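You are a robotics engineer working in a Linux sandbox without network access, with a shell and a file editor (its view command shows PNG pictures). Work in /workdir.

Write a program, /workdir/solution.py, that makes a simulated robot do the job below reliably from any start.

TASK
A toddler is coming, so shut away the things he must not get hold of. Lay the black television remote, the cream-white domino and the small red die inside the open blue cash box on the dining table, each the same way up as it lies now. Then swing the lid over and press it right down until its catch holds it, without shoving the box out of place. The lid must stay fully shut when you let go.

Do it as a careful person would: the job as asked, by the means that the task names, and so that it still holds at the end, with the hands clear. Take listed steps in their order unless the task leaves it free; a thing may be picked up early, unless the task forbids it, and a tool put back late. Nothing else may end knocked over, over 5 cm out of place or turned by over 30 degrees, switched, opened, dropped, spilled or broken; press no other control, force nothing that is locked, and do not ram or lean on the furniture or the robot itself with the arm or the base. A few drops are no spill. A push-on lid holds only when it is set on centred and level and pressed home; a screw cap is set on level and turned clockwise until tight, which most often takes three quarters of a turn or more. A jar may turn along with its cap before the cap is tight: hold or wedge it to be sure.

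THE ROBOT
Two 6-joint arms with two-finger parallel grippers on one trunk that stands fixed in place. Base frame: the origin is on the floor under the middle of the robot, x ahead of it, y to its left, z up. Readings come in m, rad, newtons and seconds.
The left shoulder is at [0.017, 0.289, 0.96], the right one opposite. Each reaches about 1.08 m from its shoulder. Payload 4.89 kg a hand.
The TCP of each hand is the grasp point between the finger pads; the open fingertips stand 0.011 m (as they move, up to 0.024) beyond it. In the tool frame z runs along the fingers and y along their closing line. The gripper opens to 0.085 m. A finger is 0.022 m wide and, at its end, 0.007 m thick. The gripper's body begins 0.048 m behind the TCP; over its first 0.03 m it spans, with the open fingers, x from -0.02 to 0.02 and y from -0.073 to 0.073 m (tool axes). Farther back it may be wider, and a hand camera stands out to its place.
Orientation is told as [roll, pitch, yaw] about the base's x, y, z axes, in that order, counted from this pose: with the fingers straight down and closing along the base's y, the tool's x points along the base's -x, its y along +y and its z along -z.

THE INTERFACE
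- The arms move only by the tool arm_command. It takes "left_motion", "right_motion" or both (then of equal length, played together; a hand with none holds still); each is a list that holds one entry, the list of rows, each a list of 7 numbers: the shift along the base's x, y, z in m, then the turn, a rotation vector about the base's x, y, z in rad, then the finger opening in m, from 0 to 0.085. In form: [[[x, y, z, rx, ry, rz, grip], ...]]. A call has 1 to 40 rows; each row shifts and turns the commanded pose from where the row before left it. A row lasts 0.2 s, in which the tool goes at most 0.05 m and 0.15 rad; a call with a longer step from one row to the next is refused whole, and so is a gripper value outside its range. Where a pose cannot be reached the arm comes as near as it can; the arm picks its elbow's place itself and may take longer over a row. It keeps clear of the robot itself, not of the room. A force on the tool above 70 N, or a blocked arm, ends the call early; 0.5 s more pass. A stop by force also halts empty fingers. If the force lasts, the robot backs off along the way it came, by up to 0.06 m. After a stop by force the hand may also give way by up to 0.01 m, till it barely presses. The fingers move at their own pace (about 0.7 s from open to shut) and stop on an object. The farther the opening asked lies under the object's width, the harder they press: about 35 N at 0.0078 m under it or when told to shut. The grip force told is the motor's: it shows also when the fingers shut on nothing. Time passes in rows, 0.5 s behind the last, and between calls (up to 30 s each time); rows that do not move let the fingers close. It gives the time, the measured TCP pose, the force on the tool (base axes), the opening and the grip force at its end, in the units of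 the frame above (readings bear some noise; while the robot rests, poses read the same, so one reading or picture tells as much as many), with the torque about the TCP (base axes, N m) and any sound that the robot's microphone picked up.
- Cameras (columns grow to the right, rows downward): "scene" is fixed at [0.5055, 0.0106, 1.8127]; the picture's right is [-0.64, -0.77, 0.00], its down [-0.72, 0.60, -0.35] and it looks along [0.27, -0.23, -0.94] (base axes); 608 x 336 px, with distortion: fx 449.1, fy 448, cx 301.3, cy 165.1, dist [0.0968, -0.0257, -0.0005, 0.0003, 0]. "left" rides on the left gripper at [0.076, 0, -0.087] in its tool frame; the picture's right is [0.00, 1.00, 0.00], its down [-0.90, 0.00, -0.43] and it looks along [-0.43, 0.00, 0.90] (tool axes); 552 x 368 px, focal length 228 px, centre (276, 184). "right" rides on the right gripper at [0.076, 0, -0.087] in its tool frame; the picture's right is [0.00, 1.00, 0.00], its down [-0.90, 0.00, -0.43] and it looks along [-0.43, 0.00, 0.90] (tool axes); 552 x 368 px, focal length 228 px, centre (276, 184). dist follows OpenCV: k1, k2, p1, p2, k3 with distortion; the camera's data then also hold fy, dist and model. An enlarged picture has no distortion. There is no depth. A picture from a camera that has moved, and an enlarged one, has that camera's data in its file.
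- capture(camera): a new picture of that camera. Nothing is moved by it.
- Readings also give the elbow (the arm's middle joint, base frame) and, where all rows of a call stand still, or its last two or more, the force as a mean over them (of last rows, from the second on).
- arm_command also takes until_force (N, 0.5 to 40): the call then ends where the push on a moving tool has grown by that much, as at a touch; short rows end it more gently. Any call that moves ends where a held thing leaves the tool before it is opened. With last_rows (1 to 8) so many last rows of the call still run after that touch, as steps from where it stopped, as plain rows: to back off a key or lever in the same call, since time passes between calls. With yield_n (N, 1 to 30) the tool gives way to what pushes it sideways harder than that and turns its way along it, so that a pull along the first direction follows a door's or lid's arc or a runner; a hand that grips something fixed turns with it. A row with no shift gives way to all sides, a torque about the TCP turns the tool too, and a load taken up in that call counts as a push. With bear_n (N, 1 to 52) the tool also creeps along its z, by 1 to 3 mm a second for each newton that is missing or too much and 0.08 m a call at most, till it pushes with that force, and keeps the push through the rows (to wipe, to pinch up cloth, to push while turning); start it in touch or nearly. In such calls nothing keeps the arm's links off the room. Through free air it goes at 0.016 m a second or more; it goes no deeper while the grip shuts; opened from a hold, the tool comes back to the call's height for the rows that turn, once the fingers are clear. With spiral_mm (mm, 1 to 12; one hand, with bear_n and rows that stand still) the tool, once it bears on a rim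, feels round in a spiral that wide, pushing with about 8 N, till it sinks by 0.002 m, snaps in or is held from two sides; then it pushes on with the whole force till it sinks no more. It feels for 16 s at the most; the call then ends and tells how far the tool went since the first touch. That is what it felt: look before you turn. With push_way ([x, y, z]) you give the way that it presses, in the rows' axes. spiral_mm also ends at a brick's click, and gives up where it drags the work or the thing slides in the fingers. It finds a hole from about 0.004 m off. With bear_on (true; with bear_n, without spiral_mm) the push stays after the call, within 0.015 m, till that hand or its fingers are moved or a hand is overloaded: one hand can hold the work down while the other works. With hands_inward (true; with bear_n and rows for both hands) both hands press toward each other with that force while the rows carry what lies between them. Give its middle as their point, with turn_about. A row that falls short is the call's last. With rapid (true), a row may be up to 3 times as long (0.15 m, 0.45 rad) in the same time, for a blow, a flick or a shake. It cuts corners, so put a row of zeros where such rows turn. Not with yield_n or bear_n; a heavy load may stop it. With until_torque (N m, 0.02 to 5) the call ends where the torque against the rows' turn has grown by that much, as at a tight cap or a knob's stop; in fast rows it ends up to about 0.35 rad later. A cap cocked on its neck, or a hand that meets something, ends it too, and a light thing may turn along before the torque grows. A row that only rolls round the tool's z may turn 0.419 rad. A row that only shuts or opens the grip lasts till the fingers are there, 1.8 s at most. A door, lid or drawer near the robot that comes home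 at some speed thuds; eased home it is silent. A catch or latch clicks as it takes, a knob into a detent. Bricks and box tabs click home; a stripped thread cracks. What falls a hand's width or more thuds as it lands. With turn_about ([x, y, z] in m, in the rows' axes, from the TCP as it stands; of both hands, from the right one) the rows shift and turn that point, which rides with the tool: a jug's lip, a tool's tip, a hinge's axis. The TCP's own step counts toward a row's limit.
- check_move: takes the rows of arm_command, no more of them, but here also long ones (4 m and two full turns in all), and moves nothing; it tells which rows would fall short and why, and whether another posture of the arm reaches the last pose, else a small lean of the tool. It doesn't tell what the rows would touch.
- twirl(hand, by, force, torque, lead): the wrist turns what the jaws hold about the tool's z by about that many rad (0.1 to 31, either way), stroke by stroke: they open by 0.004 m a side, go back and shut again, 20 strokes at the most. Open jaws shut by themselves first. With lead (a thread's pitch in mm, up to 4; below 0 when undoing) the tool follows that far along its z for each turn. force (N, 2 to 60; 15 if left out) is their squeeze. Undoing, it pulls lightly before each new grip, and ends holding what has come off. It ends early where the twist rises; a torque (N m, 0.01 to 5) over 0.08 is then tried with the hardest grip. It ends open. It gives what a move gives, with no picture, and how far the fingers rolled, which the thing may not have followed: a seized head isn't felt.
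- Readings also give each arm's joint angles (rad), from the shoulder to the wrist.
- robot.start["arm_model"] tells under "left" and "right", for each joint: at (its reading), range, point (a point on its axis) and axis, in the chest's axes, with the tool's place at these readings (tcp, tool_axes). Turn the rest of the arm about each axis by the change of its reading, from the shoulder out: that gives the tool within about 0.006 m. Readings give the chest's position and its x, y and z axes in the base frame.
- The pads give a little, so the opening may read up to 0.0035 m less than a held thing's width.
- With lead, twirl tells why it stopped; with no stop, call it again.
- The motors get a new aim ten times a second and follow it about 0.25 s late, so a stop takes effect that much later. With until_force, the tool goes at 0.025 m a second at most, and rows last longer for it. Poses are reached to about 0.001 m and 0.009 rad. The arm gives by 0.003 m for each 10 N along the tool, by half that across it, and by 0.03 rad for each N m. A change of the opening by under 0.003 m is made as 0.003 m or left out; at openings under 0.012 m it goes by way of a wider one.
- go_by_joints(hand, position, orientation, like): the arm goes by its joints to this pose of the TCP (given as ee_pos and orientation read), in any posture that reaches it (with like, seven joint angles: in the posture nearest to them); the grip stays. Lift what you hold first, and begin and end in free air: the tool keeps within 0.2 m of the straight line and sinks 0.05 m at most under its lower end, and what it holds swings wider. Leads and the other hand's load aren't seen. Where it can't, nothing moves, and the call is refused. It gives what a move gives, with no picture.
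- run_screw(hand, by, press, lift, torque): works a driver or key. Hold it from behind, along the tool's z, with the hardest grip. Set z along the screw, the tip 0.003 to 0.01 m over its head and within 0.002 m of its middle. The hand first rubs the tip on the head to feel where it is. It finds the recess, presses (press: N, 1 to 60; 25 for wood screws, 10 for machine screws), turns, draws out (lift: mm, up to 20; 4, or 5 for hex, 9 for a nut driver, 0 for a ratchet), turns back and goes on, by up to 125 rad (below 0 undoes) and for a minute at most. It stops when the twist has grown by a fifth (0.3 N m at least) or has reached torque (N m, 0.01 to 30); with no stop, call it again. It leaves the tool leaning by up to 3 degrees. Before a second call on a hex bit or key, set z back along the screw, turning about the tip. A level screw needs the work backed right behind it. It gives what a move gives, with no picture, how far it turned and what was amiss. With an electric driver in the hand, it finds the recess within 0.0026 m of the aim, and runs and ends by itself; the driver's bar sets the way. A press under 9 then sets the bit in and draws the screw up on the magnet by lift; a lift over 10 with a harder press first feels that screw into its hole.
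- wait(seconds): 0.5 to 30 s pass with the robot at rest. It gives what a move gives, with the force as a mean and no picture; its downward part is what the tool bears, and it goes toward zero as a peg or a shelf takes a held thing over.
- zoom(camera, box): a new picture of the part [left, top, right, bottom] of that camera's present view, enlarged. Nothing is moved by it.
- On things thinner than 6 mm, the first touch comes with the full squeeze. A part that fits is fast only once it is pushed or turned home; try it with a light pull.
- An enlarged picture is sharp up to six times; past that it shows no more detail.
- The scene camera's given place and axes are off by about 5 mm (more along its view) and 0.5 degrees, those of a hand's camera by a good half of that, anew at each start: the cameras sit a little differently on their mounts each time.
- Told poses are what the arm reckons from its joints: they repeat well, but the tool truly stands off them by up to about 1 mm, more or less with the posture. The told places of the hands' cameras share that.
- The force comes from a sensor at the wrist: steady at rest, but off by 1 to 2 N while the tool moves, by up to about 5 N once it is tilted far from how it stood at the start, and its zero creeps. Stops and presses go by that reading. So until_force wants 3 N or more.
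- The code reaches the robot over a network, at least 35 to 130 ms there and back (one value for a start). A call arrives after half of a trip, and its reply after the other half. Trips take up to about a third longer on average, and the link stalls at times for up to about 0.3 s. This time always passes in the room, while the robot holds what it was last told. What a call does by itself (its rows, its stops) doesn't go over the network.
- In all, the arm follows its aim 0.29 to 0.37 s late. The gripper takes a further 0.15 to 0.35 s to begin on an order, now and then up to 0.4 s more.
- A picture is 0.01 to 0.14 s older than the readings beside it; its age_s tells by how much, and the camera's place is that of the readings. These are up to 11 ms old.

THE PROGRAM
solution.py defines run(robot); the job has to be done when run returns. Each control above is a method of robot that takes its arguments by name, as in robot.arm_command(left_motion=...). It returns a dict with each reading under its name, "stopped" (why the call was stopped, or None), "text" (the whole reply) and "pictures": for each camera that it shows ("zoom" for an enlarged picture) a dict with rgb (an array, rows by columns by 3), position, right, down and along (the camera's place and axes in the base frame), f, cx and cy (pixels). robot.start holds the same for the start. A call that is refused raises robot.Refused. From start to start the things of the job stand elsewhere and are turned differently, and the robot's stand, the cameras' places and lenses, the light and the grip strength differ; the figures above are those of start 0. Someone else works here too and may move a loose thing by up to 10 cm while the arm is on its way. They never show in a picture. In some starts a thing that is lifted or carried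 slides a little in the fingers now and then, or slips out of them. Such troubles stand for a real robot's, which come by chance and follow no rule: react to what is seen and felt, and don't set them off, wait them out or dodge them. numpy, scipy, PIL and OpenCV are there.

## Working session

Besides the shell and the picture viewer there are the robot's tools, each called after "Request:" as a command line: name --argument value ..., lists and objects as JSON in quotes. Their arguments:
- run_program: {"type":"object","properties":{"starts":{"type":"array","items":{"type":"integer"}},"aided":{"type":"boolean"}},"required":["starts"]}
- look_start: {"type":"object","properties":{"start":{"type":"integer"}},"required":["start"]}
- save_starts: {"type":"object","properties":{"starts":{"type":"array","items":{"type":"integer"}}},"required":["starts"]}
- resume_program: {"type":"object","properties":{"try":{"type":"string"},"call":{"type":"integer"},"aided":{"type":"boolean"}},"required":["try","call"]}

Start 0 reads:
clock: 0.0
left_ee_pos: [0.5478, 0.1193, 1.1535]
left_orientation: [-0.005, -0.002, 0.0]
left_ft_force: [0.0, 0.0, 0.0]
left_moment: [0.0, 0.0, 0.0]
left_grip_width: 0.0852
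left_grasp_force: 0.1
left_joint angles: [0.314, 0.154, 0.0, 1.379, 1.534, 1.567, 0.314]
left_elbow: [0.119, 0.3928, 1.3799]
right_ee_pos: [0.4703, -0.305, 1.1928]
right_orientation: [0.0, 0.0, 0.0]
right_ft_force: [0.0, 0.0, 0.0]
right_moment: [0.0, 0.0, 0.0]
right_grip_width: 0.0852
right_grasp_force: 0.1
right_joint angles: [-0.047, -0.197, 0.0, 1.62, 1.422, 1.571, -0.045]
right_elbow: [-0.023, -0.4091, 1.377]
chest position: [-0.0001, -0.0, 0.9601]
chest axes: [[1.0, 0.0, 0.0], [0.0, 1.0, 0.0], [0.0, 0.0, 1.0]]
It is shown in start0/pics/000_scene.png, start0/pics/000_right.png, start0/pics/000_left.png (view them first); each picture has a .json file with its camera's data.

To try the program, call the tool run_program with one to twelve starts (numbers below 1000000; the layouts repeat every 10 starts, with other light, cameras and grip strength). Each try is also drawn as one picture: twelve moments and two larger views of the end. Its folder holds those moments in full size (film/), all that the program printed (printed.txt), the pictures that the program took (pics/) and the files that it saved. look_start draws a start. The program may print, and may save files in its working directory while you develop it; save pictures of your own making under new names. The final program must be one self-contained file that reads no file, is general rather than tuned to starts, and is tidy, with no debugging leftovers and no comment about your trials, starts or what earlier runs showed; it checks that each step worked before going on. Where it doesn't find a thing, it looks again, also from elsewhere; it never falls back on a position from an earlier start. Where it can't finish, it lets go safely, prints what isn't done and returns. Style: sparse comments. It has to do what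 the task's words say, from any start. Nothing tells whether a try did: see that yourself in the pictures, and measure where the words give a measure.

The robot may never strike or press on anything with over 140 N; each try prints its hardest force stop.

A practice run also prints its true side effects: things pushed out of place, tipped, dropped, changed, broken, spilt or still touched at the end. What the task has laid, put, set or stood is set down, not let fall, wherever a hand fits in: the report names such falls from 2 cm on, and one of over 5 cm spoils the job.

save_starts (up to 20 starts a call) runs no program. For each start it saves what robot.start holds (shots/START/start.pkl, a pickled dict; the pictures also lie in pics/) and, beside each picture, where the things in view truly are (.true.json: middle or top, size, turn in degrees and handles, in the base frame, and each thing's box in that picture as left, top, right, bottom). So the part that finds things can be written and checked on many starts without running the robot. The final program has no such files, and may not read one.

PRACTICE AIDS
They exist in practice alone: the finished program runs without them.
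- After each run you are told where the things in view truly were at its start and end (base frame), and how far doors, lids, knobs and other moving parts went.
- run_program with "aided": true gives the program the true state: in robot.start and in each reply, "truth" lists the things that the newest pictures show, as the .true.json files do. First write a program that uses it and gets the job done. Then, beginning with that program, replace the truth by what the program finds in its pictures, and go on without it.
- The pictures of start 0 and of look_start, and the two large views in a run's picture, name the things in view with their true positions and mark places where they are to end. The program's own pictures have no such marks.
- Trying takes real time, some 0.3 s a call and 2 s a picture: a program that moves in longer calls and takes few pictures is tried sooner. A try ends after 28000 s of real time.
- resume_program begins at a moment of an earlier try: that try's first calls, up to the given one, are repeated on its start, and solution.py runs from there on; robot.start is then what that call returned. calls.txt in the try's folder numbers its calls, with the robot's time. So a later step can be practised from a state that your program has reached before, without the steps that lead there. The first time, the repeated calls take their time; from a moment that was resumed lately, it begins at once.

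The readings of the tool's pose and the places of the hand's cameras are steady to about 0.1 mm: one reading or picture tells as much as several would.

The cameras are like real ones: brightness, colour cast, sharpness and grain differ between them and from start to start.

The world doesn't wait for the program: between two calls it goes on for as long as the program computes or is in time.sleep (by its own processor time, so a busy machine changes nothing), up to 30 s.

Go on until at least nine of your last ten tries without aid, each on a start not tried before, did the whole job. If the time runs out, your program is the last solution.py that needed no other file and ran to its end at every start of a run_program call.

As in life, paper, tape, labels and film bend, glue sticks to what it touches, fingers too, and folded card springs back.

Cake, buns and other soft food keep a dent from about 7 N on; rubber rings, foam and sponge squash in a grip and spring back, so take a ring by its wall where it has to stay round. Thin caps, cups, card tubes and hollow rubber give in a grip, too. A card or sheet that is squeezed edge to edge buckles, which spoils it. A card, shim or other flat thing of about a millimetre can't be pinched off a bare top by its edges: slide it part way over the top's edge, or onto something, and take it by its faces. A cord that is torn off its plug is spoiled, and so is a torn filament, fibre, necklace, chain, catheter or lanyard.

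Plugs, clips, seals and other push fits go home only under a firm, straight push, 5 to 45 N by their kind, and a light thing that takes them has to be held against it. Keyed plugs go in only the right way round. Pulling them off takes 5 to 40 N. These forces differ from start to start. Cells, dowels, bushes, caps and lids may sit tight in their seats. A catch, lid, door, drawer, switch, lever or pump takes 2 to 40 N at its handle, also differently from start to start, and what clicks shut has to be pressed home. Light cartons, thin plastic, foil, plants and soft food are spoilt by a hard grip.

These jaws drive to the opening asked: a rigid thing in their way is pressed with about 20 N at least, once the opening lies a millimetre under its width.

```bash
cd /workdir; ls -laR . | head -50; cat start0/pics/*.json
```

```text
.:
total 16
drwxr-xr-x  4 agent agent 4096 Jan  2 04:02 .
drwxr-xr-x 22 root  root  4096 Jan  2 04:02 ..
drwxr-xr-x  2 agent agent 4096 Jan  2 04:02 pics
drwxr-xr-x  3 agent agent 4096 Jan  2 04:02 start0

./pics:
total 8
drwxr-xr-x 2 agent agent 4096 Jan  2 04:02 .
drwxr-xr-x 4 agent agent 4096 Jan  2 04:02 ..

./start0:
total 12
drwxr-xr-x 3 agent agent 4096 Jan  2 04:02 .
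drwxr-xr-x 4 agent agent 4096 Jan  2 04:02 ..
drwxr-xr-x 2 agent agent 4096 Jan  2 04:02 pics

./start0/pics:
total 812
drwxr-xr-x 2 agent agent   4096 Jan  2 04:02 .
drwxr-xr-x 3 agent agent   4096 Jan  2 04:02 ..
-rw-r--r-- 1 agent agent    194 Jan  1  1970 000_left.json
-rw-r--r-- 1 agent agent 265403 Jan  1  1970 000_left.png
-rw-r--r-- 1 agent agent    194 Jan  1  1970 000_right.json
-rw-r--r-- 1 agent agent 279590 Jan  1  1970 000_right.png
-rw-r--r-- 1 agent agent    278 Jan  1  1970 000_scene.json
-rw-r--r-- 1 agent agent 260576 Jan  1  1970 000_scene.png
{"position": [0.4723, 0.1202, 1.2386], "right": [0.0012, 1.0, -0.0038], "down": [0.9016, 0.0006, 0.4326], "along": [0.4326, -0.004, -0.9015], "f": 228.2, "cx": 276.0, "cy": 184.0, "age_s": 0.03}{"position": [0.3945, -0.3059, 1.2796], "right": [0.0008, 1.0, 0.0009], "down": [0.902, -0.0011, 0.4318], "along": [0.4318, 0.0005, -0.902], "f": 228.2, "cx": 276.0, "cy": 184.0, "age_s": 0.041}{"position": [0.5055, 0.0106, 1.8127], "right": [-0.6422, -0.7666, 0.0], "down": [-0.7169, 0.6006, -0.3542], "along": [0.2715, -0.2274, -0.9352], "f": 449.1, "cx": 301.3, "cy": 165.1, "fy": 448.0, "dist": [0.0968, -0.0257, -0.0005, 0.0003, 0], "model": "radial", "age_s": 0.068}
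```

View /workdir/start0/pics/000_scene.png

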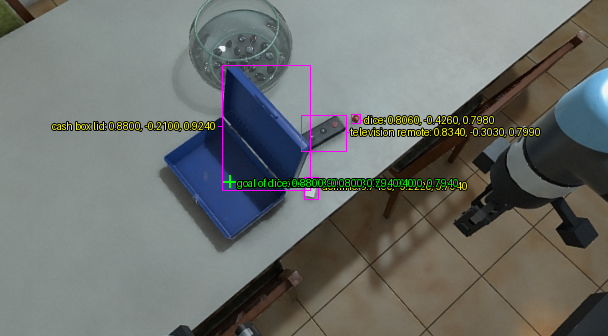

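View /workdir/start0/pics/000_right.png

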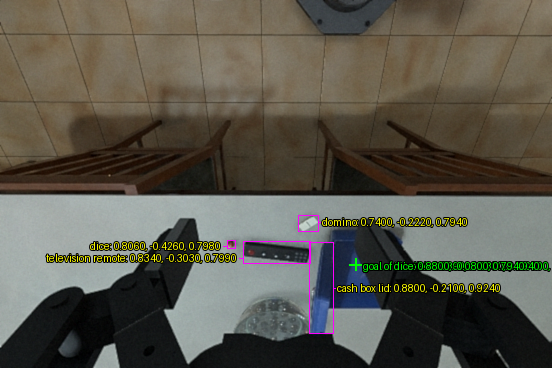

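View /workdir/start0/pics/000_left.png

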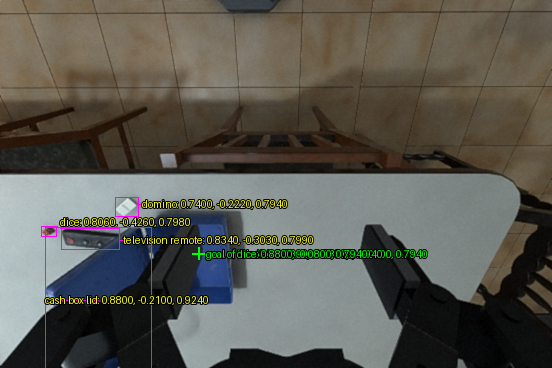

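Request:
save_starts --starts '[0,1,2,3,4,5,6,7,8,9,10,11,12,13,14,15,16,17,18,19]'

```text
shots/0: start.pkl, pics/000_scene.true.json, pics/000_right.true.json, pics/000_left.true.json
shots/1: start.pkl, pics/000_scene.true.json, pics/000_right.true.json, pics/000_left.true.json
shots/2: start.pkl, pics/000_scene.true.json, pics/000_right.true.json, pics/000_left.true.json
shots/3: start.pkl, pics/000_scene.true.json, pics/000_right.true.json, pics/000_left.true.json
shots/4: start.pkl, pics/000_scene.true.json, pics/000_right.true.json, pics/000_left.true.json
shots/5: start.pkl, pics/000_scene.true.json, pics/000_right.true.json, pics/000_left.true.json
shots/6: start.pkl, pics/000_scene.true.json, pics/000_right.true.json, pics/000_left.true.json
shots/7: start.pkl, pics/000_scene.true.json, pics/000_right.true.json, pics/000_left.true.json
shots/8: start.pkl, pics/000_scene.true.json, pics/000_right.true.json, pics/000_left.true.json
shots/9: start.pkl, pics/000_scene.true.json, pics/000_right.true.json, pics/000_left.true.json
shots/10: start.pkl, pics/000_scene.true.json, pics/000_right.true.json, pics/000_left.true.json
shots/11: start.pkl, pics/000_scene.true.json, pics/000_right.true.json, pics/000_left.true.json
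shots/12: start.pkl, pics/000_scene.true.json, pics/000_right.true.json, pics/000_left.true.json
shots/13: start.pkl, pics/000_scene.true.json, pics/000_right.true.json, pics/000_left.true.json
shots/14: start.pkl, pics/000_scene.true.json, pics/000_right.true.json, pics/000_left.true.json
shots/15: start.pkl, pics/000_scene.true.json, pics/000_right.true.json, pics/000_left.true.json
shots/16: start.pkl, pics/000_scene.true.json, pics/000_right.true.json, pics/000_left.true.json
shots/17: start.pkl, pics/000_scene.true.json, pics/000_right.true.json, pics/000_left.true.json
shots/18: start.pkl, pics/000_scene.true.json, pics/000_right.true.json, pics/000_left.true.json
shots/19: start.pkl, pics/000_scene.true.json, pics/000_right.true.json, pics/000_left.true.json
```

```bash
cd /workdir; ls -R shots | head -40; cat shots/0/pics/*.true.json; nproc; python3 -V; python3 -c "import cv2,scipy,numpy;print(cv2.__version__,scipy.__version__,numpy.__version__)"
```

```text
shots:
0
1
10
11
12
13
14
15
16
17
18
19
2
3
4
5
6
7
8
9

shots/0:
pics
start.pkl

shots/0/pics:
000_left.json
000_left.png
000_left.true.json
000_right.json
000_right.png
000_right.true.json
000_scene.json
000_scene.png
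000_scene.true.json

shots/1:
pics
start.pkl
{"time_s": 0.0, "things": [{"name": "television remote", "centre": [0.834, -0.303, 0.799], "size": [0.18, 0.046, 0.018], "yaw": -98.0, "tilt": 0, "foot_top_z": [0.79, 0.808], "box": [61, 228, 119, 249]}, {"name": "cash box", "top": [0.88, -0.08, 0.794], "size": [0.229, 0.147], "yaw": -180.0}, {"name": "domino", "centre": [0.74, -0.222, 0.794], "size": [0.048, 0.024, 0.009], "yaw": -52.0, "tilt": 0, "foot_top_z": [0.79, 0.799], "box": [115, 197, 138, 216]}, {"name": "dice", "centre": [0.806, -0.426, 0.798], "size": [0.016, 0.016, 0.016], "yaw": 19.0, "tilt": 0, "foot_top_z": [0.79, 0.806], "box": [41, 226, 56, 236]}, {"name": "cash box lid", "centre": [0.88, -0.21, 0.924], "handles": [[0.88, -0.217, 1.01]], "moves": "turns", "axis": [1.0, 0.0, 0.0], "pivot": [0.88, -0.166, 0.844], "now": 105.0, "shut_open": [0.0, 105.0], "box": [45, 227, 151, 368]}]}{"time_s": 0.0, "things": [{"name": "television remote", "centre": [0.834, -0.303, 0.799], "size": [0.18, 0.046, 0.018], "yaw": -98.0, "tilt": 0, "foot_top_z": [0.79, 0.808], "box": [243, 241, 310, 263]}, {"name": "cash box", "top": [0.88, -0.08, 0.794], "size": [0.229, 0.147], "yaw": -180.0}, {"name": "domino", "centre": [0.74, -0.222, 0.794], "size": [0.048, 0.024, 0.009], "yaw": -52.0, "tilt": 0, "foot_top_z": [0.79, 0.799], "box": [298, 215, 318, 231]}, {"name": "dice", "centre": [0.806, -0.426, 0.798], "size": [0.016, 0.016, 0.016], "yaw": 19.0, "tilt": 0, "foot_top_z": [0.79, 0.806], "box": [227, 240, 235, 248]}, {"name": "cash box lid", "centre": [0.88, -0.21, 0.924], "handles": [[0.88, -0.217, 1.01]], "moves": "turns", "axis": [1.0, 0.0, 0.0], "pivot": [0.88, -0.166, 0.844], "now": 105.0, "shut_open": [0.0, 105.0], "box": [309, 242, 333, 333]}]}{"time_s": 0.0, "things": [{"name":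 "television remote", "centre": [0.834, -0.303, 0.799], "size": [0.18, 0.046, 0.018], "yaw": -98.0, "tilt": 0, "foot_top_z": [0.79, 0.808], "box": [301, 115, 346, 151]}, {"name": "cash box", "top": [0.88, -0.08, 0.794], "size": [0.229, 0.147], "yaw": -180.0}, {"name": "domino", "centre": [0.74, -0.222, 0.794], "size": [0.048, 0.024, 0.009], "yaw": -52.0, "tilt": 0, "foot_top_z": [0.79, 0.799], "box": [304, 177, 318, 199]}, {"name": "dice", "centre": [0.806, -0.426, 0.798], "size": [0.016, 0.016, 0.016], "yaw": 19.0, "tilt": 0, "foot_top_z": [0.79, 0.806], "box": [351, 114, 360, 123]}, {"name": "cash box lid", "centre": [0.88, -0.21, 0.924], "handles": [[0.88, -0.217, 1.01]], "moves": "turns", "axis": [1.0, 0.0, 0.0], "pivot": [0.88, -0.166, 0.844], "now": 105.0, "shut_open": [0.0, 105.0], "box": [222, 65, 310, 190]}]}2
Python 3.13.15
4.12.0 1.16.1 2.3.5
```

```bash
cd /workdir; cat > show.py <<'E'
import json,pickle,numpy as np,cv2
for s in range(20):
    st=pickle.load(open(f'shots/{s}/start.pkl','rb'))
    print('==',s, {k:st[k] for k in ['left_ee_pos','right_ee_pos','left_orientation','right_orientation','chest position']}, st['pictures']['scene']['position'],st['pictures']['scene']['along'],st['pictures']['scene']['f'],st['pictures']['scene']['rgb'].shape)
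    seen={}
    for c in ['scene','left','right']:
        for t in json.load(open(f'shots/{s}/pics/000_{c}.true.json'))['things']:
            seen.setdefault(t['name'],[t,[]])[1].append(c)
    for n,(t,cs) in seen.items():
        t=dict(t);t.pop('box',None);t.pop('name');print('  ',n,t,cs)
st=pickle.load(open(f'shots/0/start.pkl','rb'))
for k,v in st.items():
    if k!='pictures':print(k,v)
for c,p in st['pictures'].items(): print(c,{k:v for k,v in p.items() if k!='rgb'})
E
python3 show.py
```

```text
== 0 {'left_ee_pos': [0.5478, 0.1193, 1.1535], 'right_ee_pos': [0.4703, -0.305, 1.1928], 'left_orientation': [-0.005, -0.002, 0.0], 'right_orientation': [0.0, 0.0, 0.0], 'chest position': [-0.0001, -0.0, 0.9601]} [0.5055 0.0106 1.8127] [ 0.2715 -0.2274 -0.9352] 449.1 (336, 608, 3)
   television remote {'centre': [0.834, -0.303, 0.799], 'size': [0.18, 0.046, 0.018], 'yaw': -98.0, 'tilt': 0, 'foot_top_z': [0.79, 0.808]} ['scene', 'left', 'right']
   cash box {'top': [0.88, -0.08, 0.794], 'size': [0.229, 0.147], 'yaw': -180.0} ['scene', 'left', 'right']
   domino {'centre': [0.74, -0.222, 0.794], 'size': [0.048, 0.024, 0.009], 'yaw': -52.0, 'tilt': 0, 'foot_top_z': [0.79, 0.799]} ['scene', 'left', 'right']
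   dice {'centre': [0.806, -0.426, 0.798], 'size': [0.016, 0.016, 0.016], 'yaw': 19.0, 'tilt': 0, 'foot_top_z': [0.79, 0.806]} ['scene', 'left', 'right']
   cash box lid {'centre': [0.88, -0.21, 0.924], 'handles': [[0.88, -0.217, 1.01]], 'moves': 'turns', 'axis': [1.0, 0.0, 0.0], 'pivot': [0.88, -0.166, 0.844], 'now': 105.0, 'shut_open': [0.0, 105.0]} ['scene', 'left', 'right']
== 1 {'left_ee_pos': [0.372, 0.1104, 1.2573], 'right_ee_pos': [0.4993, -0.2547, 1.2423], 'left_orientation': [0.0, 0.0, -0.002], 'right_orientation': [0.0, 0.0, -0.002], 'chest position': [-0.0, -0.0001, 0.9599]} [ 0.7113 -0.8266  1.6341] [-0.0305  0.7007 -0.7128] 410.4 (336, 608, 3)
   television remote {'centre': [0.884, -0.318, 0.799], 'size': [0.18, 0.046, 0.018], 'yaw': -53.0, 'tilt': 0, 'foot_top_z': [0.79, 0.808]} ['scene', 'left', 'right']
   cash box {'top': [0.88, -0.03, 0.794], 'size': [0.229, 0.147], 'yaw': 180.0} ['scene', 'left', 'right']
   domino {'centre': [0.872, -0.171, 0.794], 'size': [0.048, 0.024, 0.009], 'yaw': -85.0, 'tilt': 0, 'foot_top_z': [0.79, 0.799]} ['scene', 'left', 'right']
   dice {'centre': [0.752, -0.197, 0.798], 'size': [0.016, 0.016, 0.016], 'yaw': 18.0, 'tilt': 0, 'foot_top_z': [0.79, 0.806]} ['scene', 'left', 'right']
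   cash box lid {'centre': [0.88, -0.16, 0.924], 'handles': [[0.88, -0.167, 1.01]], 'moves': 'turns', 'axis': [1.0, 0.0, 0.0], 'pivot': [0.88, -0.116, 0.844], 'now': 105.0, 'shut_open': [0.0, 105.0]} ['scene', 'left', 'right']
== 2 {'left_ee_pos': [0.3826, 0.0651, 1.2499], 'right_ee_pos': [0.6084, -0.4533, 1.1491], 'left_orientation': [0.0, 0.0, 0.0], 'right_orientation': [0.0, 0.0, 0.0], 'chest position': [-0.0001, 0.0001, 0.9601]} [ 0.5818 -0.1426  1.9303] [ 0.191  -0.022  -0.9813] 449.1 (336, 608, 3)
   television remote {'centre': [0.741, -0.37, 0.799], 'size': [0.18, 0.046, 0.018], 'yaw': -45.0, 'tilt': 0, 'foot_top_z': [0.79, 0.808]} ['scene', 'left', 'right']
   cash box {'top': [0.88, -0.03, 0.794], 'size': [0.229, 0.147], 'yaw': -180.0} ['scene', 'left', 'right']
   domino {'centre': [0.943, -0.202, 0.794], 'size': [0.048, 0.024, 0.009], 'yaw': 93.0, 'tilt': 0, 'foot_top_z': [0.79, 0.799]} ['scene', 'left', 'right']
   dice {'centre': [0.978, -0.452, 0.798], 'size': [0.016, 0.016, 0.016], 'yaw': -130.0, 'tilt': 0, 'foot_top_z': [0.79, 0.806]} ['scene', 'left', 'right']
   cash box lid {'centre': [0.88, -0.16, 0.924], 'handles': [[0.88, -0.167, 1.01]], 'moves': 'turns', 'axis': [1.0, 0.0, 0.0], 'pivot': [0.88, -0.116, 0.844], 'now': 105.0, 'shut_open': [0.0, 105.0]} ['scene', 'left', 'right']
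   television remote volume key {'centre': [0.719, -0.348, 0.81], 'handles': [[0.719, -0.348, 0.811]], 'moves': 'slides', 'axis': [0.0, 0.0, -1.0], 'now': -0.0, 'shut_open': [0.0, 0.002]} ['scene', 'left', 'right']
   television remote channel down key {'centre': [0.742, -0.371, 0.81], 'handles': [[0.742, -0.371, 0.811]], 'moves': 'slides', 'axis': [0.0, 0.0, -1.0], 'now': -0.0, 'shut_open': [0.0, 0.002]} ['scene', 'left', 'right']
   television remote channel up key {'centre': [0.766, -0.395, 0.81], 'handles': [[0.766, -0.395, 0.811]], 'moves': 'slides', 'axis': [0.0, 0.0, -1.0], 'now': -0.0, 'shut_open': [0.0, 0.002]} ['scene', 'left', 'right']
   television remote power key {'centre': [0.789, -0.418, 0.81], 'handles': [[0.789, -0.418, 0.811]], 'moves': 'slides', 'axis': [0.0, 0.0, -1.0], 'now': -0.0, 'shut_open': [0.0, 0.002]} ['scene', 'left', 'right']
== 3 {'left_ee_pos': [0.4619, 0.108, 1.1776], 'right_ee_pos': [0.526, -0.3673, 1.1918], 'left_orientation': [-0.002, -0.002, 0.0], 'right_orientation': [0.0, 0.0, 0.0], 'chest position': [0.0, 0.0, 0.96]} [ 1.866  -0.5459  1.2508] [-0.9234  0.3198 -0.2122] 449.1 (336, 608, 3)
   television remote {'centre': [0.838, -0.374, 0.799], 'size': [0.18, 0.046, 0.018], 'yaw': 75.0, 'tilt': 0, 'foot_top_z': [0.79, 0.808]} ['scene', 'left', 'right']
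   cash box {'top': [0.88, -0.03, 0.794], 'size': [0.229, 0.147], 'yaw': -180.0} ['scene', 'left', 'right']
   domino {'centre': [0.696, -0.285, 0.794], 'size': [0.048, 0.024, 0.009], 'yaw': -49.0, 'tilt': 0, 'foot_top_z': [0.79, 0.799]} ['scene', 'left', 'right']
   dice {'centre': [0.952, -0.347, 0.798], 'size': [0.016, 0.016, 0.016], 'yaw': 100.0, 'tilt': 0, 'foot_top_z': [0.79, 0.806]} ['scene', 'left', 'right']
   cash box lid {'centre': [0.88, -0.16, 0.924], 'handles': [[0.88, -0.167, 1.01]], 'moves': 'turns', 'axis': [1.0, 0.0, 0.0], 'pivot': [0.88, -0.116, 0.844], 'now': 105.0, 'shut_open': [0.0, 105.0]} ['scene', 'left', 'right']
== 4 {'left_ee_pos': [0.5418, 0.144, 1.1692], 'right_ee_pos': [0.5, -0.2535, 1.1936], 'left_orientation': [0.0, 0.0, 0.0], 'right_orientation': [0.001, 0.001, -0.002], 'chest position': [0.0001, -0.0001, 0.96]} [ 0.402  -0.0268  2.1708] [ 0.3218 -0.0996 -0.9416] 449.1 (336, 608, 3)
   television remote {'centre': [0.849, -0.306, 0.799], 'size': [0.18, 0.046, 0.018], 'yaw': 153.0, 'tilt': 0, 'foot_top_z': [0.79, 0.808]} ['scene', 'left', 'right']
   cash box {'top': [0.88, -0.03, 0.794], 'size': [0.229, 0.147], 'yaw': 180.0} ['scene', 'left', 'right']
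   domino {'centre': [0.741, -0.186, 0.794], 'size': [0.048, 0.024, 0.009], 'yaw': 146.0, 'tilt': 0, 'foot_top_z': [0.79, 0.799]} ['scene', 'left', 'right']
   dice {'centre': [0.934, -0.401, 0.798], 'size': [0.016, 0.016, 0.016], 'yaw': -179.0, 'tilt': 0, 'foot_top_z': [0.79, 0.806]} ['scene', 'left', 'right']
   cash box lid {'centre': [0.88, -0.16, 0.924], 'handles': [[0.88, -0.167, 1.01]], 'moves': 'turns', 'axis': [1.0, 0.0, 0.0], 'pivot': [0.88, -0.116, 0.844], 'now': 105.0, 'shut_open': [0.0, 105.0]} ['scene', 'left', 'right']
== 5 {'left_ee_pos': [0.4658, 0.0889, 1.1935], 'right_ee_pos': [0.4788, -0.2916, 1.1517], 'left_orientation': [0.0, 0.0, -0.002], 'right_orientation': [0.0, 0.0, 0.0], 'chest position': [0.0001, -0.0001, 0.96]} [ 0.58   -0.6572  1.7139] [ 0.146   0.5494 -0.8227] 392.6 (336, 608, 3)
   television remote {'centre': [0.751, -0.285, 0.799], 'size': [0.18, 0.046, 0.018], 'yaw': 4.0, 'tilt': 0, 'foot_top_z': [0.79, 0.808]} ['scene', 'left', 'right']
   cash box {'top': [0.88, -0.03, 0.794], 'size': [0.229, 0.147], 'yaw': -180.0} ['scene', 'left', 'right']
   domino {'centre': [0.783, -0.375, 0.794], 'size': [0.048, 0.024, 0.009], 'yaw': -139.0, 'tilt': 0, 'foot_top_z': [0.79, 0.799]} ['scene', 'left', 'right']
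   dice {'centre': [0.8, -0.431, 0.798], 'size': [0.016, 0.016, 0.016], 'yaw': 17.0, 'tilt': 0, 'foot_top_z': [0.79, 0.806]} ['scene', 'left', 'right']
   cash box lid {'centre': [0.88, -0.16, 0.924], 'handles': [[0.88, -0.167, 1.01]], 'moves': 'turns', 'axis': [1.0, 0.0, 0.0], 'pivot': [0.88, -0.116, 0.844], 'now': 105.0, 'shut_open': [0.0, 105.0]} ['scene', 'left', 'right']
   television remote volume key {'centre': [0.72, -0.287, 0.81], 'handles': [[0.72, -0.287, 0.811]], 'moves': 'slides', 'axis': [0.0, 0.0, -1.0], 'now': -0.0, 'shut_open': [0.0, 0.002]} ['scene', 'left', 'right']
   television remote channel down key {'centre': [0.753, -0.285, 0.81], 'handles': [[0.753, -0.285, 0.811]], 'moves': 'slides', 'axis': [0.0, 0.0, -1.0], 'now': -0.0, 'shut_open': [0.0, 0.002]} ['scene', 'left', 'right']
== 6 {'left_ee_pos': [0.3875, 0.0168, 1.1884], 'right_ee_pos': [0.5469, -0.4353, 1.1929], 'left_orientation': [0.002, 0.0, 0.0], 'right_orientation': [0.0, 0.0, 0.0], 'chest position': [0.0002, 0.0001, 0.96]} [ 0.4598 -0.2452  1.9043] [ 0.4145 -0.0062 -0.9101] 449.1 (336, 608, 3)
   television remote {'centre': [0.884, -0.546, 0.799], 'size': [0.18, 0.046, 0.018], 'yaw': 176.0, 'tilt': 0, 'foot_top_z': [0.79, 0.808]} ['scene', 'left', 'right']
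   cash box {'top': [0.93, -0.13, 0.794], 'size': [0.229, 0.147], 'yaw': -180.0} ['scene', 'left', 'right']
   domino {'centre': [0.793, -0.454, 0.794], 'size': [0.048, 0.024, 0.009], 'yaw': -86.0, 'tilt': 0, 'foot_top_z': [0.79, 0.799]} ['scene', 'left', 'right']
   dice {'centre': [0.887, -0.303, 0.798], 'size': [0.016, 0.016, 0.016], 'yaw': -112.0, 'tilt': 0, 'foot_top_z': [0.79, 0.806]} ['scene', 'left', 'right']
   cash box lid {'centre': [0.93, -0.26, 0.924], 'handles': [[0.93, -0.267, 1.01]], 'moves': 'turns', 'axis': [1.0, 0.0, 0.0], 'pivot': [0.93, -0.216, 0.844], 'now': 105.0, 'shut_open': [0.0, 105.0]} ['scene', 'left', 'right']
== 7 {'left_ee_pos': [0.3765, 0.095, 1.2282], 'right_ee_pos': [0.4558, -0.326, 1.2049], 'left_orientation': [0.0, 0.001, 0.002], 'right_orientation': [0.0, -0.002, -0.001], 'chest position': [0.0, 0.0, 0.9601]} [ 0.5932 -0.1972  1.944 ] [ 0.1409 -0.0231 -0.9897] 449.1 (336, 608, 3)
   television remote {'centre': [0.737, -0.28, 0.799], 'size': [0.18, 0.046, 0.018], 'yaw': 111.0, 'tilt': 0, 'foot_top_z': [0.79, 0.808]} ['scene', 'left', 'right']
   cash box {'top': [0.88, -0.08, 0.794], 'size': [0.229, 0.147], 'yaw': -180.0} ['scene', 'left', 'right']
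   domino {'centre': [0.886, -0.238, 0.794], 'size': [0.048, 0.024, 0.009], 'yaw': 12.0, 'tilt': 0, 'foot_top_z': [0.79, 0.799]} ['scene', 'left', 'right']
   dice {'centre': [0.722, -0.485, 0.798], 'size': [0.016, 0.016, 0.016], 'yaw': 20.0, 'tilt': 0, 'foot_top_z': [0.79, 0.806]} ['scene', 'left', 'right']
   cash box lid {'centre': [0.88, -0.21, 0.924], 'handles': [[0.88, -0.217, 1.01]], 'moves': 'turns', 'axis': [1.0, 0.0, 0.0], 'pivot': [0.88, -0.166, 0.844], 'now': 105.0, 'shut_open': [0.0, 105.0]} ['scene', 'left', 'right']
== 8 {'left_ee_pos': [0.3867, 0.0357, 1.2512], 'right_ee_pos': [0.5606, -0.3746, 1.2013], 'left_orientation': [0.0, 0.0, -0.002], 'right_orientation': [-0.004, -0.002, 0.0], 'chest position': [0.0, 0.0001, 0.9597]} [ 0.42   -0.1156  1.8788] [ 0.351  -0.0521 -0.9349] 445.9 (336, 608, 3)
   television remote {'centre': [0.908, -0.4, 0.799], 'size': [0.18, 0.046, 0.018], 'yaw': -80.0, 'tilt': 0, 'foot_top_z': [0.79, 0.808]} ['scene', 'left', 'right']
   cash box {'top': [0.88, -0.08, 0.794], 'size': [0.229, 0.147], 'yaw': 180.0} ['scene', 'left', 'right']
   domino {'centre': [0.785, -0.354, 0.794], 'size': [0.048, 0.024, 0.009], 'yaw': 102.0, 'tilt': 0, 'foot_top_z': [0.79, 0.799]} ['scene', 'left', 'right']
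   dice {'centre': [0.7, -0.351, 0.798], 'size': [0.016, 0.016, 0.016], 'yaw': 26.0, 'tilt': 0, 'foot_top_z': [0.79, 0.806]} ['scene', 'left', 'right']
   cash box lid {'centre': [0.88, -0.21, 0.924], 'handles': [[0.88, -0.217, 1.01]], 'moves': 'turns', 'axis': [1.0, 0.0, 0.0], 'pivot': [0.88, -0.166, 0.844], 'now': 105.0, 'shut_open': [0.0, 105.0]} ['scene', 'left', 'right']
== 9 {'left_ee_pos': [0.4632, 0.1005, 1.17], 'right_ee_pos': [0.5746, -0.4595, 1.1873], 'left_orientation': [0.0, 0.0, 0.0], 'right_orientation': [0.0, 0.002, 0.0], 'chest position': [-0.0001, 0.0, 0.96]} [ 0.4954 -0.168   1.8748] [ 0.333  -0.0258 -0.9426] 449.1 (336, 608, 3)
   television remote {'centre': [0.819, -0.425, 0.799], 'size': [0.18, 0.046, 0.018], 'yaw': -94.0, 'tilt': 0, 'foot_top_z': [0.79, 0.808]} ['scene', 'left', 'right']
   cash box {'top': [0.88, -0.08, 0.794], 'size': [0.229, 0.147], 'yaw': -180.0} ['scene', 'left', 'right']
   domino {'centre': [0.915, -0.249, 0.794], 'size': [0.048, 0.024, 0.009], 'yaw': -104.0, 'tilt': 0, 'foot_top_z': [0.79, 0.799]} ['scene', 'left', 'right']
   dice {'centre': [0.914, -0.47, 0.798], 'size': [0.016, 0.016, 0.016], 'yaw': -68.0, 'tilt': 0, 'foot_top_z': [0.79, 0.806]} ['scene', 'left', 'right']
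   cash box lid {'centre': [0.88, -0.21, 0.924], 'handles': [[0.88, -0.217, 1.01]], 'moves': 'turns', 'axis': [1.0, 0.0, 0.0], 'pivot': [0.88, -0.166, 0.844], 'now': 105.0, 'shut_open': [0.0, 105.0]} ['scene', 'left', 'right']
   television remote channel up key {'centre': [0.817, -0.46, 0.81], 'handles': [[0.817, -0.46, 0.811]], 'moves': 'slides', 'axis': [0.0, 0.0, -1.0], 'now': -0.0, 'shut_open': [0.0, 0.002]} ['scene', 'left', 'right']
   television remote power key {'centre': [0.815, -0.493, 0.81], 'handles': [[0.815, -0.493, 0.811]], 'moves': 'slides', 'axis': [0.0, 0.0, -1.0], 'now': -0.0, 'shut_open': [0.0, 0.002]} ['scene', 'left', 'right']
== 10 {'left_ee_pos': [0.4563, 0.1294, 1.1872], 'right_ee_pos': [0.4561, -0.3797, 1.2248], 'left_orientation': [0.0, 0.0, 0.0], 'right_orientation': [0.0, 0.001, 0.0], 'chest position': [-0.0001, -0.0, 0.9598]} [0.5301 0.0433 1.8528] [ 0.2274 -0.2474 -0.9418] 449.1 (336, 608, 3)
   television remote {'centre': [0.834, -0.303, 0.799], 'size': [0.18, 0.046, 0.018], 'yaw': -98.0, 'tilt': 0, 'foot_top_z': [0.79, 0.808]} ['scene', 'left', 'right']
   cash box {'top': [0.88, -0.08, 0.794], 'size': [0.229, 0.147], 'yaw': -180.0} ['scene', 'left', 'right']
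   domino {'centre': [0.74, -0.222, 0.794], 'size': [0.048, 0.024, 0.009], 'yaw': -52.0, 'tilt': 0, 'foot_top_z': [0.79, 0.799]} ['scene', 'left', 'right']
   dice {'centre': [0.806, -0.426, 0.798], 'size': [0.016, 0.016, 0.016], 'yaw': 19.0, 'tilt': 0, 'foot_top_z': [0.79, 0.806]} ['scene', 'left', 'right']
   cash box lid {'centre': [0.88, -0.21, 0.924], 'handles': [[0.88, -0.217, 1.01]], 'moves': 'turns', 'axis': [1.0, 0.0, 0.0], 'pivot': [0.88, -0.166, 0.844], 'now': 105.0, 'shut_open': [0.0, 105.0]} ['scene', 'left', 'right']
== 11 {'left_ee_pos': [0.3704, 0.1129, 1.2511], 'right_ee_pos': [0.549, -0.3238, 1.2077], 'left_orientation': [0.0, 0.0, -0.002], 'right_orientation': [0.0, 0.0, 0.0], 'chest position': [0.0001, -0.0001, 0.96]} [ 0.3362 -0.7527  1.6095] [ 0.4412  0.6422 -0.6269] 445.4 (336, 608, 3)
   television remote {'centre': [0.884, -0.318, 0.799], 'size': [0.18, 0.046, 0.018], 'yaw': -53.0, 'tilt': 0, 'foot_top_z': [0.79, 0.808]} ['scene', 'left', 'right']
   cash box {'top': [0.88, -0.03, 0.794], 'size': [0.229, 0.147], 'yaw': 180.0} ['scene', 'left', 'right']
   domino {'centre': [0.872, -0.171, 0.794], 'size': [0.048, 0.024, 0.009], 'yaw': -85.0, 'tilt': 0, 'foot_top_z': [0.79, 0.799]} ['scene', 'left', 'right']
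   dice {'centre': [0.752, -0.197, 0.798], 'size': [0.016, 0.016, 0.016], 'yaw': 18.0, 'tilt': 0, 'foot_top_z': [0.79, 0.806]} ['scene', 'left', 'right']
   cash box lid {'centre': [0.88, -0.16, 0.924], 'handles': [[0.88, -0.167, 1.01]], 'moves': 'turns', 'axis': [1.0, 0.0, 0.0], 'pivot': [0.88, -0.116, 0.844], 'now': 105.0, 'shut_open': [0.0, 105.0]} ['scene', 'left', 'right']
== 12 {'left_ee_pos': [0.3808, 0.0739, 1.2393], 'right_ee_pos': [0.4756, -0.2965, 1.2221], 'left_orientation': [0.0, 0.0, 0.0], 'right_orientation': [0.0, 0.0, 0.0], 'chest position': [-0.0001, 0.0001, 0.9601]} [ 0.5623 -0.1402  1.9283] [ 0.212  -0.0233 -0.977 ] 449.1 (336, 608, 3)
   television remote {'centre': [0.741, -0.37, 0.799], 'size': [0.18, 0.046, 0.018], 'yaw': -45.0, 'tilt': 0, 'foot_top_z': [0.79, 0.808]} ['scene', 'left', 'right']
   cash box {'top': [0.88, -0.03, 0.794], 'size': [0.229, 0.147], 'yaw': -180.0} ['scene', 'left', 'right']
   domino {'centre': [0.943, -0.202, 0.794], 'size': [0.048, 0.024, 0.009], 'yaw': 93.0, 'tilt': 0, 'foot_top_z': [0.79, 0.799]} ['scene', 'left', 'right']
   dice {'centre': [0.978, -0.452, 0.798], 'size': [0.016, 0.016, 0.016], 'yaw': -130.0, 'tilt': 0, 'foot_top_z': [0.79, 0.806]} ['scene', 'left', 'right']
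   cash box lid {'centre': [0.88, -0.16, 0.924], 'handles': [[0.88, -0.167, 1.01]], 'moves': 'turns', 'axis': [1.0, 0.0, 0.0], 'pivot': [0.88, -0.116, 0.844], 'now': 105.0, 'shut_open': [0.0, 105.0]} ['scene', 'left', 'right']
== 13 {'left_ee_pos': [0.5327, 0.1741, 1.1752], 'right_ee_pos': [0.5177, -0.4033, 1.1647], 'left_orientation': [0.0, 0.0, 0.0], 'right_orientation': [0.0, 0.002, 0.0], 'chest position': [0.0001, 0.0001, 0.9602]} [ 1.4999 -0.5034  1.2834] [-0.8499  0.3918 -0.3524] 372.4 (336, 608, 3)
   television remote {'centre': [0.838, -0.374, 0.799], 'size': [0.18, 0.046, 0.018], 'yaw': 75.0, 'tilt': 0, 'foot_top_z': [0.79, 0.808]} ['scene', 'left', 'right']
   cash box {'top': [0.88, -0.03, 0.794], 'size': [0.229, 0.147], 'yaw': -180.0} ['scene', 'left', 'right']
   domino {'centre': [0.696, -0.285, 0.794], 'size': [0.048, 0.024, 0.009], 'yaw': -49.0, 'tilt': 0, 'foot_top_z': [0.79, 0.799]} ['scene', 'left', 'right']
   dice {'centre': [0.952, -0.347, 0.798], 'size': [0.016, 0.016, 0.016], 'yaw': 100.0, 'tilt': 0, 'foot_top_z': [0.79, 0.806]} ['scene', 'left', 'right']
   cash box lid {'centre': [0.88, -0.16, 0.924], 'handles': [[0.88, -0.167, 1.01]], 'moves': 'turns', 'axis': [1.0, 0.0, 0.0], 'pivot': [0.88, -0.116, 0.844], 'now': 105.0, 'shut_open': [0.0, 105.0]} ['scene', 'left', 'right']
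== 14 {'left_ee_pos': [0.4668, 0.0839, 1.2045], 'right_ee_pos': [0.5108, -0.3063, 1.1573], 'left_orientation': [0.0, 0.0, 0.0], 'right_orientation': [0.0, 0.0, 0.0], 'chest position': [0.0, 0.0, 0.96]} [ 0.822  -0.1186  1.877 ] [-0.1277 -0.027  -0.9914] 402.0 (336, 608, 3)
   television remote {'centre': [0.849, -0.306, 0.799], 'size': [0.18, 0.046, 0.018], 'yaw': 153.0, 'tilt': 0, 'foot_top_z': [0.79, 0.808]} ['scene', 'left', 'right']
   cash box {'top': [0.88, -0.03, 0.794], 'size': [0.229, 0.147], 'yaw': -180.0} ['scene', 'left', 'right']
   domino {'centre': [0.741, -0.186, 0.794], 'size': [0.048, 0.024, 0.009], 'yaw': 146.0, 'tilt': 0, 'foot_top_z': [0.79, 0.799]} ['scene', 'left', 'right']
   dice {'centre': [0.934, -0.401, 0.798], 'size': [0.016, 0.016, 0.016], 'yaw': -179.0, 'tilt': 0, 'foot_top_z': [0.79, 0.806]} ['scene', 'left', 'right']
   cash box lid {'centre': [0.88, -0.16, 0.924], 'handles': [[0.88, -0.167, 1.01]], 'moves': 'turns', 'axis': [1.0, 0.0, 0.0], 'pivot': [0.88, -0.116, 0.844], 'now': 105.0, 'shut_open': [0.0, 105.0]} ['scene', 'left', 'right']
   television remote power key {'centre': [0.788, -0.275, 0.81], 'handles': [[0.788, -0.275, 0.811]], 'moves': 'slides', 'axis': [0.0, 0.0, -1.0], 'now': -0.0, 'shut_open': [0.0, 0.002]} ['scene', 'left', 'right']
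== 15 {'left_ee_pos': [0.3843, 0.0541, 1.2388], 'right_ee_pos': [0.5013, -0.3714, 1.2441], 'left_orientation': [0.0, -0.002, 0.0], 'right_orientation': [0.0, 0.0, 0.002], 'chest position': [0.0, -0.0, 0.96]} [ 1.5284 -0.1456  1.3094] [-0.913  -0.0348 -0.4064] 352.9 (336, 608, 3)
   television remote {'centre': [0.751, -0.285, 0.799], 'size': [0.18, 0.046, 0.018], 'yaw': 4.0, 'tilt': 0, 'foot_top_z': [0.79, 0.808]} ['scene', 'left', 'right']
   cash box {'top': [0.88, -0.03, 0.794], 'size': [0.229, 0.147], 'yaw': -180.0} ['scene', 'left', 'right']
   domino {'centre': [0.783, -0.375, 0.794], 'size': [0.048, 0.024, 0.009], 'yaw': -139.0, 'tilt': 0, 'foot_top_z': [0.79, 0.799]} ['scene', 'left', 'right']
   dice {'centre': [0.8, -0.431, 0.798], 'size': [0.016, 0.016, 0.016], 'yaw': 17.0, 'tilt': 0, 'foot_top_z': [0.79, 0.806]} ['scene', 'left', 'right']
   cash box lid {'centre': [0.88, -0.16, 0.924], 'handles': [[0.88, -0.167, 1.01]], 'moves': 'turns', 'axis': [1.0, 0.0, 0.0], 'pivot': [0.88, -0.116, 0.844], 'now': 105.0, 'shut_open': [0.0, 105.0]} ['scene', 'left', 'right']
== 16 {'left_ee_pos': [0.3844, 0.0516, 1.1994], 'right_ee_pos': [0.5902, -0.4869, 1.1773], 'left_orientation': [0.0, 0.0, 0.0], 'right_orientation': [0.0, 0.0, 0.0], 'chest position': [-0.0001, 0.0002, 0.96]} [ 0.5237 -0.2242  1.94  ] [ 0.3326 -0.0332 -0.9425] 449.1 (336, 608, 3)
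   television remote {'centre': [0.884, -0.546, 0.799], 'size': [0.18, 0.046, 0.018], 'yaw': 176.0, 'tilt': 0, 'foot_top_z': [0.79, 0.808]} ['scene', 'left', 'right']
   cash box {'top': [0.93, -0.13, 0.794], 'size': [0.229, 0.147], 'yaw': -180.0} ['scene', 'left', 'right']
   domino {'centre': [0.793, -0.454, 0.794], 'size': [0.048, 0.024, 0.009], 'yaw': -86.0, 'tilt': 0, 'foot_top_z': [0.79, 0.799]} ['scene', 'left', 'right']
   dice {'centre': [0.887, -0.303, 0.798], 'size': [0.016, 0.016, 0.016], 'yaw': -112.0, 'tilt': 0, 'foot_top_z': [0.79, 0.806]} ['scene', 'left', 'right']
   cash box lid {'centre': [0.93, -0.26, 0.924], 'handles': [[0.93, -0.267, 1.01]], 'moves': 'turns', 'axis': [1.0, 0.0, 0.0], 'pivot': [0.93, -0.216, 0.844], 'now': 105.0, 'shut_open': [0.0, 105.0]} ['scene', 'left', 'right']
   television remote power key {'centre': [0.816, -0.541, 0.81], 'handles': [[0.816, -0.541, 0.811]], 'moves': 'slides', 'axis': [0.0, 0.0, -1.0], 'now': -0.0, 'shut_open': [0.0, 0.002]} ['scene', 'left', 'right']
== 17 {'left_ee_pos': [0.4709, 0.0563, 1.1758], 'right_ee_pos': [0.5403, -0.4245, 1.1556], 'left_orientation': [0.0, 0.0, 0.0], 'right_orientation': [0.0, 0.0, -0.002], 'chest position': [0.0001, -0.0001, 0.9601]} [ 0.5619 -0.3385  1.8599] [ 0.2067  0.1834 -0.9611] 449.1 (336, 608, 3)
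   television remote {'centre': [0.737, -0.28, 0.799], 'size': [0.18, 0.046, 0.018], 'yaw': 111.0, 'tilt': 0, 'foot_top_z': [0.79, 0.808]} ['scene', 'left', 'right']
   cash box {'top': [0.88, -0.08, 0.794], 'size': [0.229, 0.147], 'yaw': -180.0} ['scene', 'left', 'right']
   domino {'centre': [0.886, -0.238, 0.794], 'size': [0.048, 0.024, 0.009], 'yaw': 12.0, 'tilt': 0, 'foot_top_z': [0.79, 0.799]} ['scene', 'left', 'right']
   dice {'centre': [0.722, -0.485, 0.798], 'size': [0.016, 0.016, 0.016], 'yaw': 20.0, 'tilt': 0, 'foot_top_z': [0.79, 0.806]} ['scene', 'left', 'right']
   cash box lid {'centre': [0.88, -0.21, 0.924], 'handles': [[0.88, -0.217, 1.01]], 'moves': 'turns', 'axis': [1.0, 0.0, 0.0], 'pivot': [0.88, -0.166, 0.844], 'now': 105.0, 'shut_open': [0.0, 105.0]} ['scene', 'left', 'right']
   television remote volume key {'centre': [0.748, -0.309, 0.81], 'handles': [[0.748, -0.309, 0.811]], 'moves': 'slides', 'axis': [0.0, 0.0, -1.0], 'now': -0.0, 'shut_open': [0.0, 0.002]} ['scene', 'left', 'right']
   television remote channel down key {'centre': [0.736, -0.278, 0.81], 'handles': [[0.736, -0.278, 0.811]], 'moves': 'slides', 'axis': [0.0, 0.0, -1.0], 'now': -0.0, 'shut_open': [0.0, 0.002]} ['scene', 'left', 'right']
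   television remote channel up key {'centre': [0.724, -0.247, 0.81], 'handles': [[0.724, -0.247, 0.811]], 'moves': 'slides', 'axis': [0.0, 0.0, -1.0], 'now': -0.0, 'shut_open': [0.0, 0.002]} ['scene', 'left', 'right']
   television remote power key {'centre': [0.712, -0.217, 0.81], 'handles': [[0.712, -0.217, 0.811]], 'moves': 'slides', 'axis': [0.0, 0.0, -1.0], 'now': -0.0, 'shut_open': [0.0, 0.002]} ['scene', 'left', 'right']
== 18 {'left_ee_pos': [0.4611, 0.1114, 1.2135], 'right_ee_pos': [0.5385, -0.3208, 1.214], 'left_orientation': [0.0, 0.0, 0.0], 'right_orientation': [0.0, 0.0, -0.002], 'chest position': [-0.0001, -0.0, 0.9599]} [0.7724 0.0745 1.8775] [-0.0611 -0.2927 -0.9542] 449.1 (336, 608, 3)
   television remote {'centre': [0.908, -0.4, 0.799], 'size': [0.18, 0.046, 0.018], 'yaw': -80.0, 'tilt': 0, 'foot_top_z': [0.79, 0.808]} ['scene', 'left', 'right']
   cash box {'top': [0.88, -0.08, 0.794], 'size': [0.229, 0.147], 'yaw': 180.0} ['scene', 'left', 'right']
   domino {'centre': [0.785, -0.354, 0.794], 'size': [0.048, 0.024, 0.009], 'yaw': 102.0, 'tilt': 0, 'foot_top_z': [0.79, 0.799]} ['scene', 'left', 'right']
   dice {'centre': [0.7, -0.351, 0.798], 'size': [0.016, 0.016, 0.016], 'yaw': 26.0, 'tilt': 0, 'foot_top_z': [0.79, 0.806]} ['scene', 'left', 'right']
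   cash box lid {'centre': [0.88, -0.21, 0.924], 'handles': [[0.88, -0.217, 1.01]], 'moves': 'turns', 'axis': [1.0, 0.0, 0.0], 'pivot': [0.88, -0.166, 0.844], 'now': 105.0, 'shut_open': [0.0, 105.0]} ['scene', 'left', 'right']
== 19 {'left_ee_pos': [0.4678, 0.0775, 1.1563], 'right_ee_pos': [0.5118, -0.3124, 1.1519], 'left_orientation': [0.0, 0.0, 0.0], 'right_orientation': [0.0, 0.002, 0.001], 'chest position': [0.0001, -0.0, 0.96]} [ 0.5182 -0.1996  1.8668] [ 0.3429  0.0102 -0.9393] 449.1 (336, 608, 3)
   television remote {'centre': [0.819, -0.425, 0.799], 'size': [0.18, 0.046, 0.018], 'yaw': -94.0, 'tilt': 0, 'foot_top_z': [0.79, 0.808]} ['scene', 'left', 'right']
   cash box {'top': [0.88, -0.08, 0.794], 'size': [0.229, 0.147], 'yaw': -180.0} ['scene', 'left', 'right']
   domino {'centre': [0.915, -0.249, 0.794], 'size': [0.048, 0.024, 0.009], 'yaw': -104.0, 'tilt': 0, 'foot_top_z': [0.79, 0.799]} ['scene', 'left', 'right']
   dice {'centre': [0.914, -0.47, 0.798], 'size': [0.016, 0.016, 0.016], 'yaw': -68.0, 'tilt': 0, 'foot_top_z': [0.79, 0.806]} ['scene', 'left', 'right']
   cash box lid {'centre': [0.88, -0.21, 0.924], 'handles': [[0.88, -0.217, 1.01]], 'moves': 'turns', 'axis': [1.0, 0.0, 0.0], 'pivot': [0.88, -0.166, 0.844], 'now': 105.0, 'shut_open': [0.0, 105.0]} ['scene', 'left', 'right']
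stopped None
text clock: 0.0
left_ee_pos: [0.5478, 0.1193, 1.1535]
left_orientation: [-0.005, -0.002, 0.0]
left_ft_force: [0.0, 0.0, 0.0]
left_moment: [0.0, 0.0, 0.0]
left_grip_width: 0.0852
left_grasp_force: 0.1
left_joint angles: [0.314, 0.154, 0.0, 1.379, 1.534, 1.567, 0.314]
left_elbow: [0.119, 0.3928, 1.3799]
right_ee_pos: [0.4703, -0.305, 1.1928]
right_orientation: [0.0, 0.0, 0.0]
right_ft_force: [0.0, 0.0, 0.0]
right_moment: [0.0, 0.0, 0.0]
right_grip_width: 0.0852
right_grasp_force: 0.1
right_joint angles: [-0.047, -0.197, 0.0, 1.62, 1.422, 1.571, -0.045]
right_elbow: [-0.023, -0.4091, 1.377]
chest position: [-0.0001, -0.0, 0.9601]
chest axes: [[1.0, 0.0, 0.0], [0.0, 1.0, 0.0], [0.0, 0.0, 1.0]]
clock 0.0
left_ee_pos [0.5478, 0.1193, 1.1535]
left_orientation [-0.005, -0.002, 0.0]
left_ft_force [0.0, 0.0, 0.0]
left_moment [0.0, 0.0, 0.0]
left_grip_width 0.0852
left_grasp_force 0.1
left_joint angles [0.314, 0.154, 0.0, 1.379, 1.534, 1.567, 0.314]
left_elbow [0.119, 0.3928, 1.3799]
right_ee_pos [0.4703, -0.305, 1.1928]
right_orientation [0.0, 0.0, 0.0]
right_ft_force [0.0, 0.0, 0.0]
right_moment [0.0, 0.0, 0.0]
right_grip_width 0.0852
right_grasp_force 0.1
right_joint angles [-0.047, -0.197, 0.0, 1.62, 1.422, 1.571, -0.045]
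right_elbow [-0.023, -0.4091, 1.377]
chest position [-0.0001, -0.0, 0.9601]
chest axes [[1.0, 0.0, 0.0], [0.0, 1.0, 0.0], [0.0, 0.0, 1.0]]
arm_model {'left': {'at': [0.31433, 0.15272, 0.0, 1.37951, 1.53484, 1.56678, 0.31364], 'range': [[-2.96706, 2.96706], [-1.65806, 1.95477], [0.0, 0.0], [0.03491, 2.86234], [-1.15192, 4.76475], [-2.96706, 2.96706], [-3.05433, 3.05433]], 'point': [[0.06, 0.42, 0.0], [0.0173, 0.2888, 0.0], [0.0173, 0.2888, 0.0], [0.1193, 0.3933, 0.4201], [0.4919, 0.2722, 0.4351], [0.4526, 0.1514, 0.4351], [0.5478, 0.1201, 0.3354]], 'axis': [[0.0, 0.0, -1.0], [0.3092, 0.951, 0.0], [0.0, 0.0, 0.0], [0.3092, 0.951, 0.0], [-0.3092, -0.951, 0.0], [0.951, -0.3092, 0.0026], [-0.0012, 0.0046, 1.0]], 'slides': [False, False, False, False, False, False, False], 'tcp': [0.548, 0.1194, 0.1934], 'tool_axes': [[-1.0, 0.0007, -0.0012], [0.0007, 1.0, -0.0046], [0.0012, -0.0046, -1.0]]}, 'right': {'at': [-0.04643, -0.19705, 0.0, 1.61914, 1.42227, 1.57062, -0.04608], 'range': [[-2.96706, 2.96706], [-1.65806, 1.95477], [0.0, 0.0], [0.03491, 2.86234], [-1.15192, 4.76475], [-2.96706, 2.96706], [-3.05433, 3.05433]], 'point': [[0.06, -0.42, 0.0], [0.0664, -0.2822, 0.0], [0.0664, -0.2822, 0.0], [-0.0228, -0.4091, 0.4168], [0.3645, -0.4271, 0.4749], [0.3704, -0.3003, 0.4749], [0.4703, -0.3049, 0.3749]], 'axis': [[0.0, 0.0, 1.0], [0.0464, 0.9989, 0.0], [0.0, 0.0, 0.0], [0.0464, 0.9989, 0.0], [-0.0464, -0.9989, 0.0], [-0.9989, 0.0464, -0.0003], [0.0003, 0.0002, -1.0]], 'slides': [False, False, False, False, False, False, False], 'tcp': [0.4703, -0.3049, 0.2329], 'tool_axes': [[-1.0, 0.0005, -0.0003], [0.0005, 1.0, 0.0002], [0.0003, 0.0002, -1.0]]}}
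scene {'position': array([0.5055, 0.0106, 1.8127]), 'right': array([-0.6422, -0.7666,  0.    ]), 'down': array([-0.7169,  0.6006, -0.3542]), 'along': array([ 0.2715, -0.2274, -0.9352]), 'f': 449.1, 'cx': 301.3, 'cy': 165.1, 'fy': 448.0, 'dist': array([ 0.0968, -0.0257, -0.0005,  0.0003,  0.    ]), 'model': 'radial', 'age_s': 0.068}
right {'position': array([ 0.3945, -0.3059,  1.2796]), 'right': array([8.e-04, 1.e+00, 9.e-04]), 'down': array([ 0.902 , -0.0011,  0.4318]), 'along': array([ 4.318e-01,  5.000e-04, -9.020e-01]), 'f': 228.2, 'cx': 276.0, 'cy': 184.0, 'age_s': 0.041}
left {'position': array([0.4723, 0.1202, 1.2386]), 'right': array([ 0.0012,  1.    , -0.0038]), 'down': array([9.016e-01, 6.000e-04, 4.326e-01]), 'along': array([ 0.4326, -0.004 , -0.9015]), 'f': 228.2, 'cx': 276.0, 'cy': 184.0, 'age_s': 0.03}
```

```bash
cd /workdir; mkdir -p v; cat > mont.py <<'E'
import pickle,numpy as np,cv2
for c in ['scene','right','left']:
  for part,(a,b) in enumerate([(0,10),(10,20)]):
    ims=[]
    for s in range(a,b):
        st=pickle.load(open(f'shots/{s}/start.pkl','rb'))
        im=st['pictures'][c]['rgb'][:,:,::-1].copy()
        cv2.putText(im,str(s),(5,20),0,0.7,(0,255,255),2)
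        ims.append(im)
    ims+= [np.zeros_like(ims[0])]*2
    cv2.imwrite(f'v/{c}{part}.png',np.vstack([np.hstack(ims[i:i+3]) for i in range(0,12,3)]))
E
python3 mont.py
```

```text
(no output)
```

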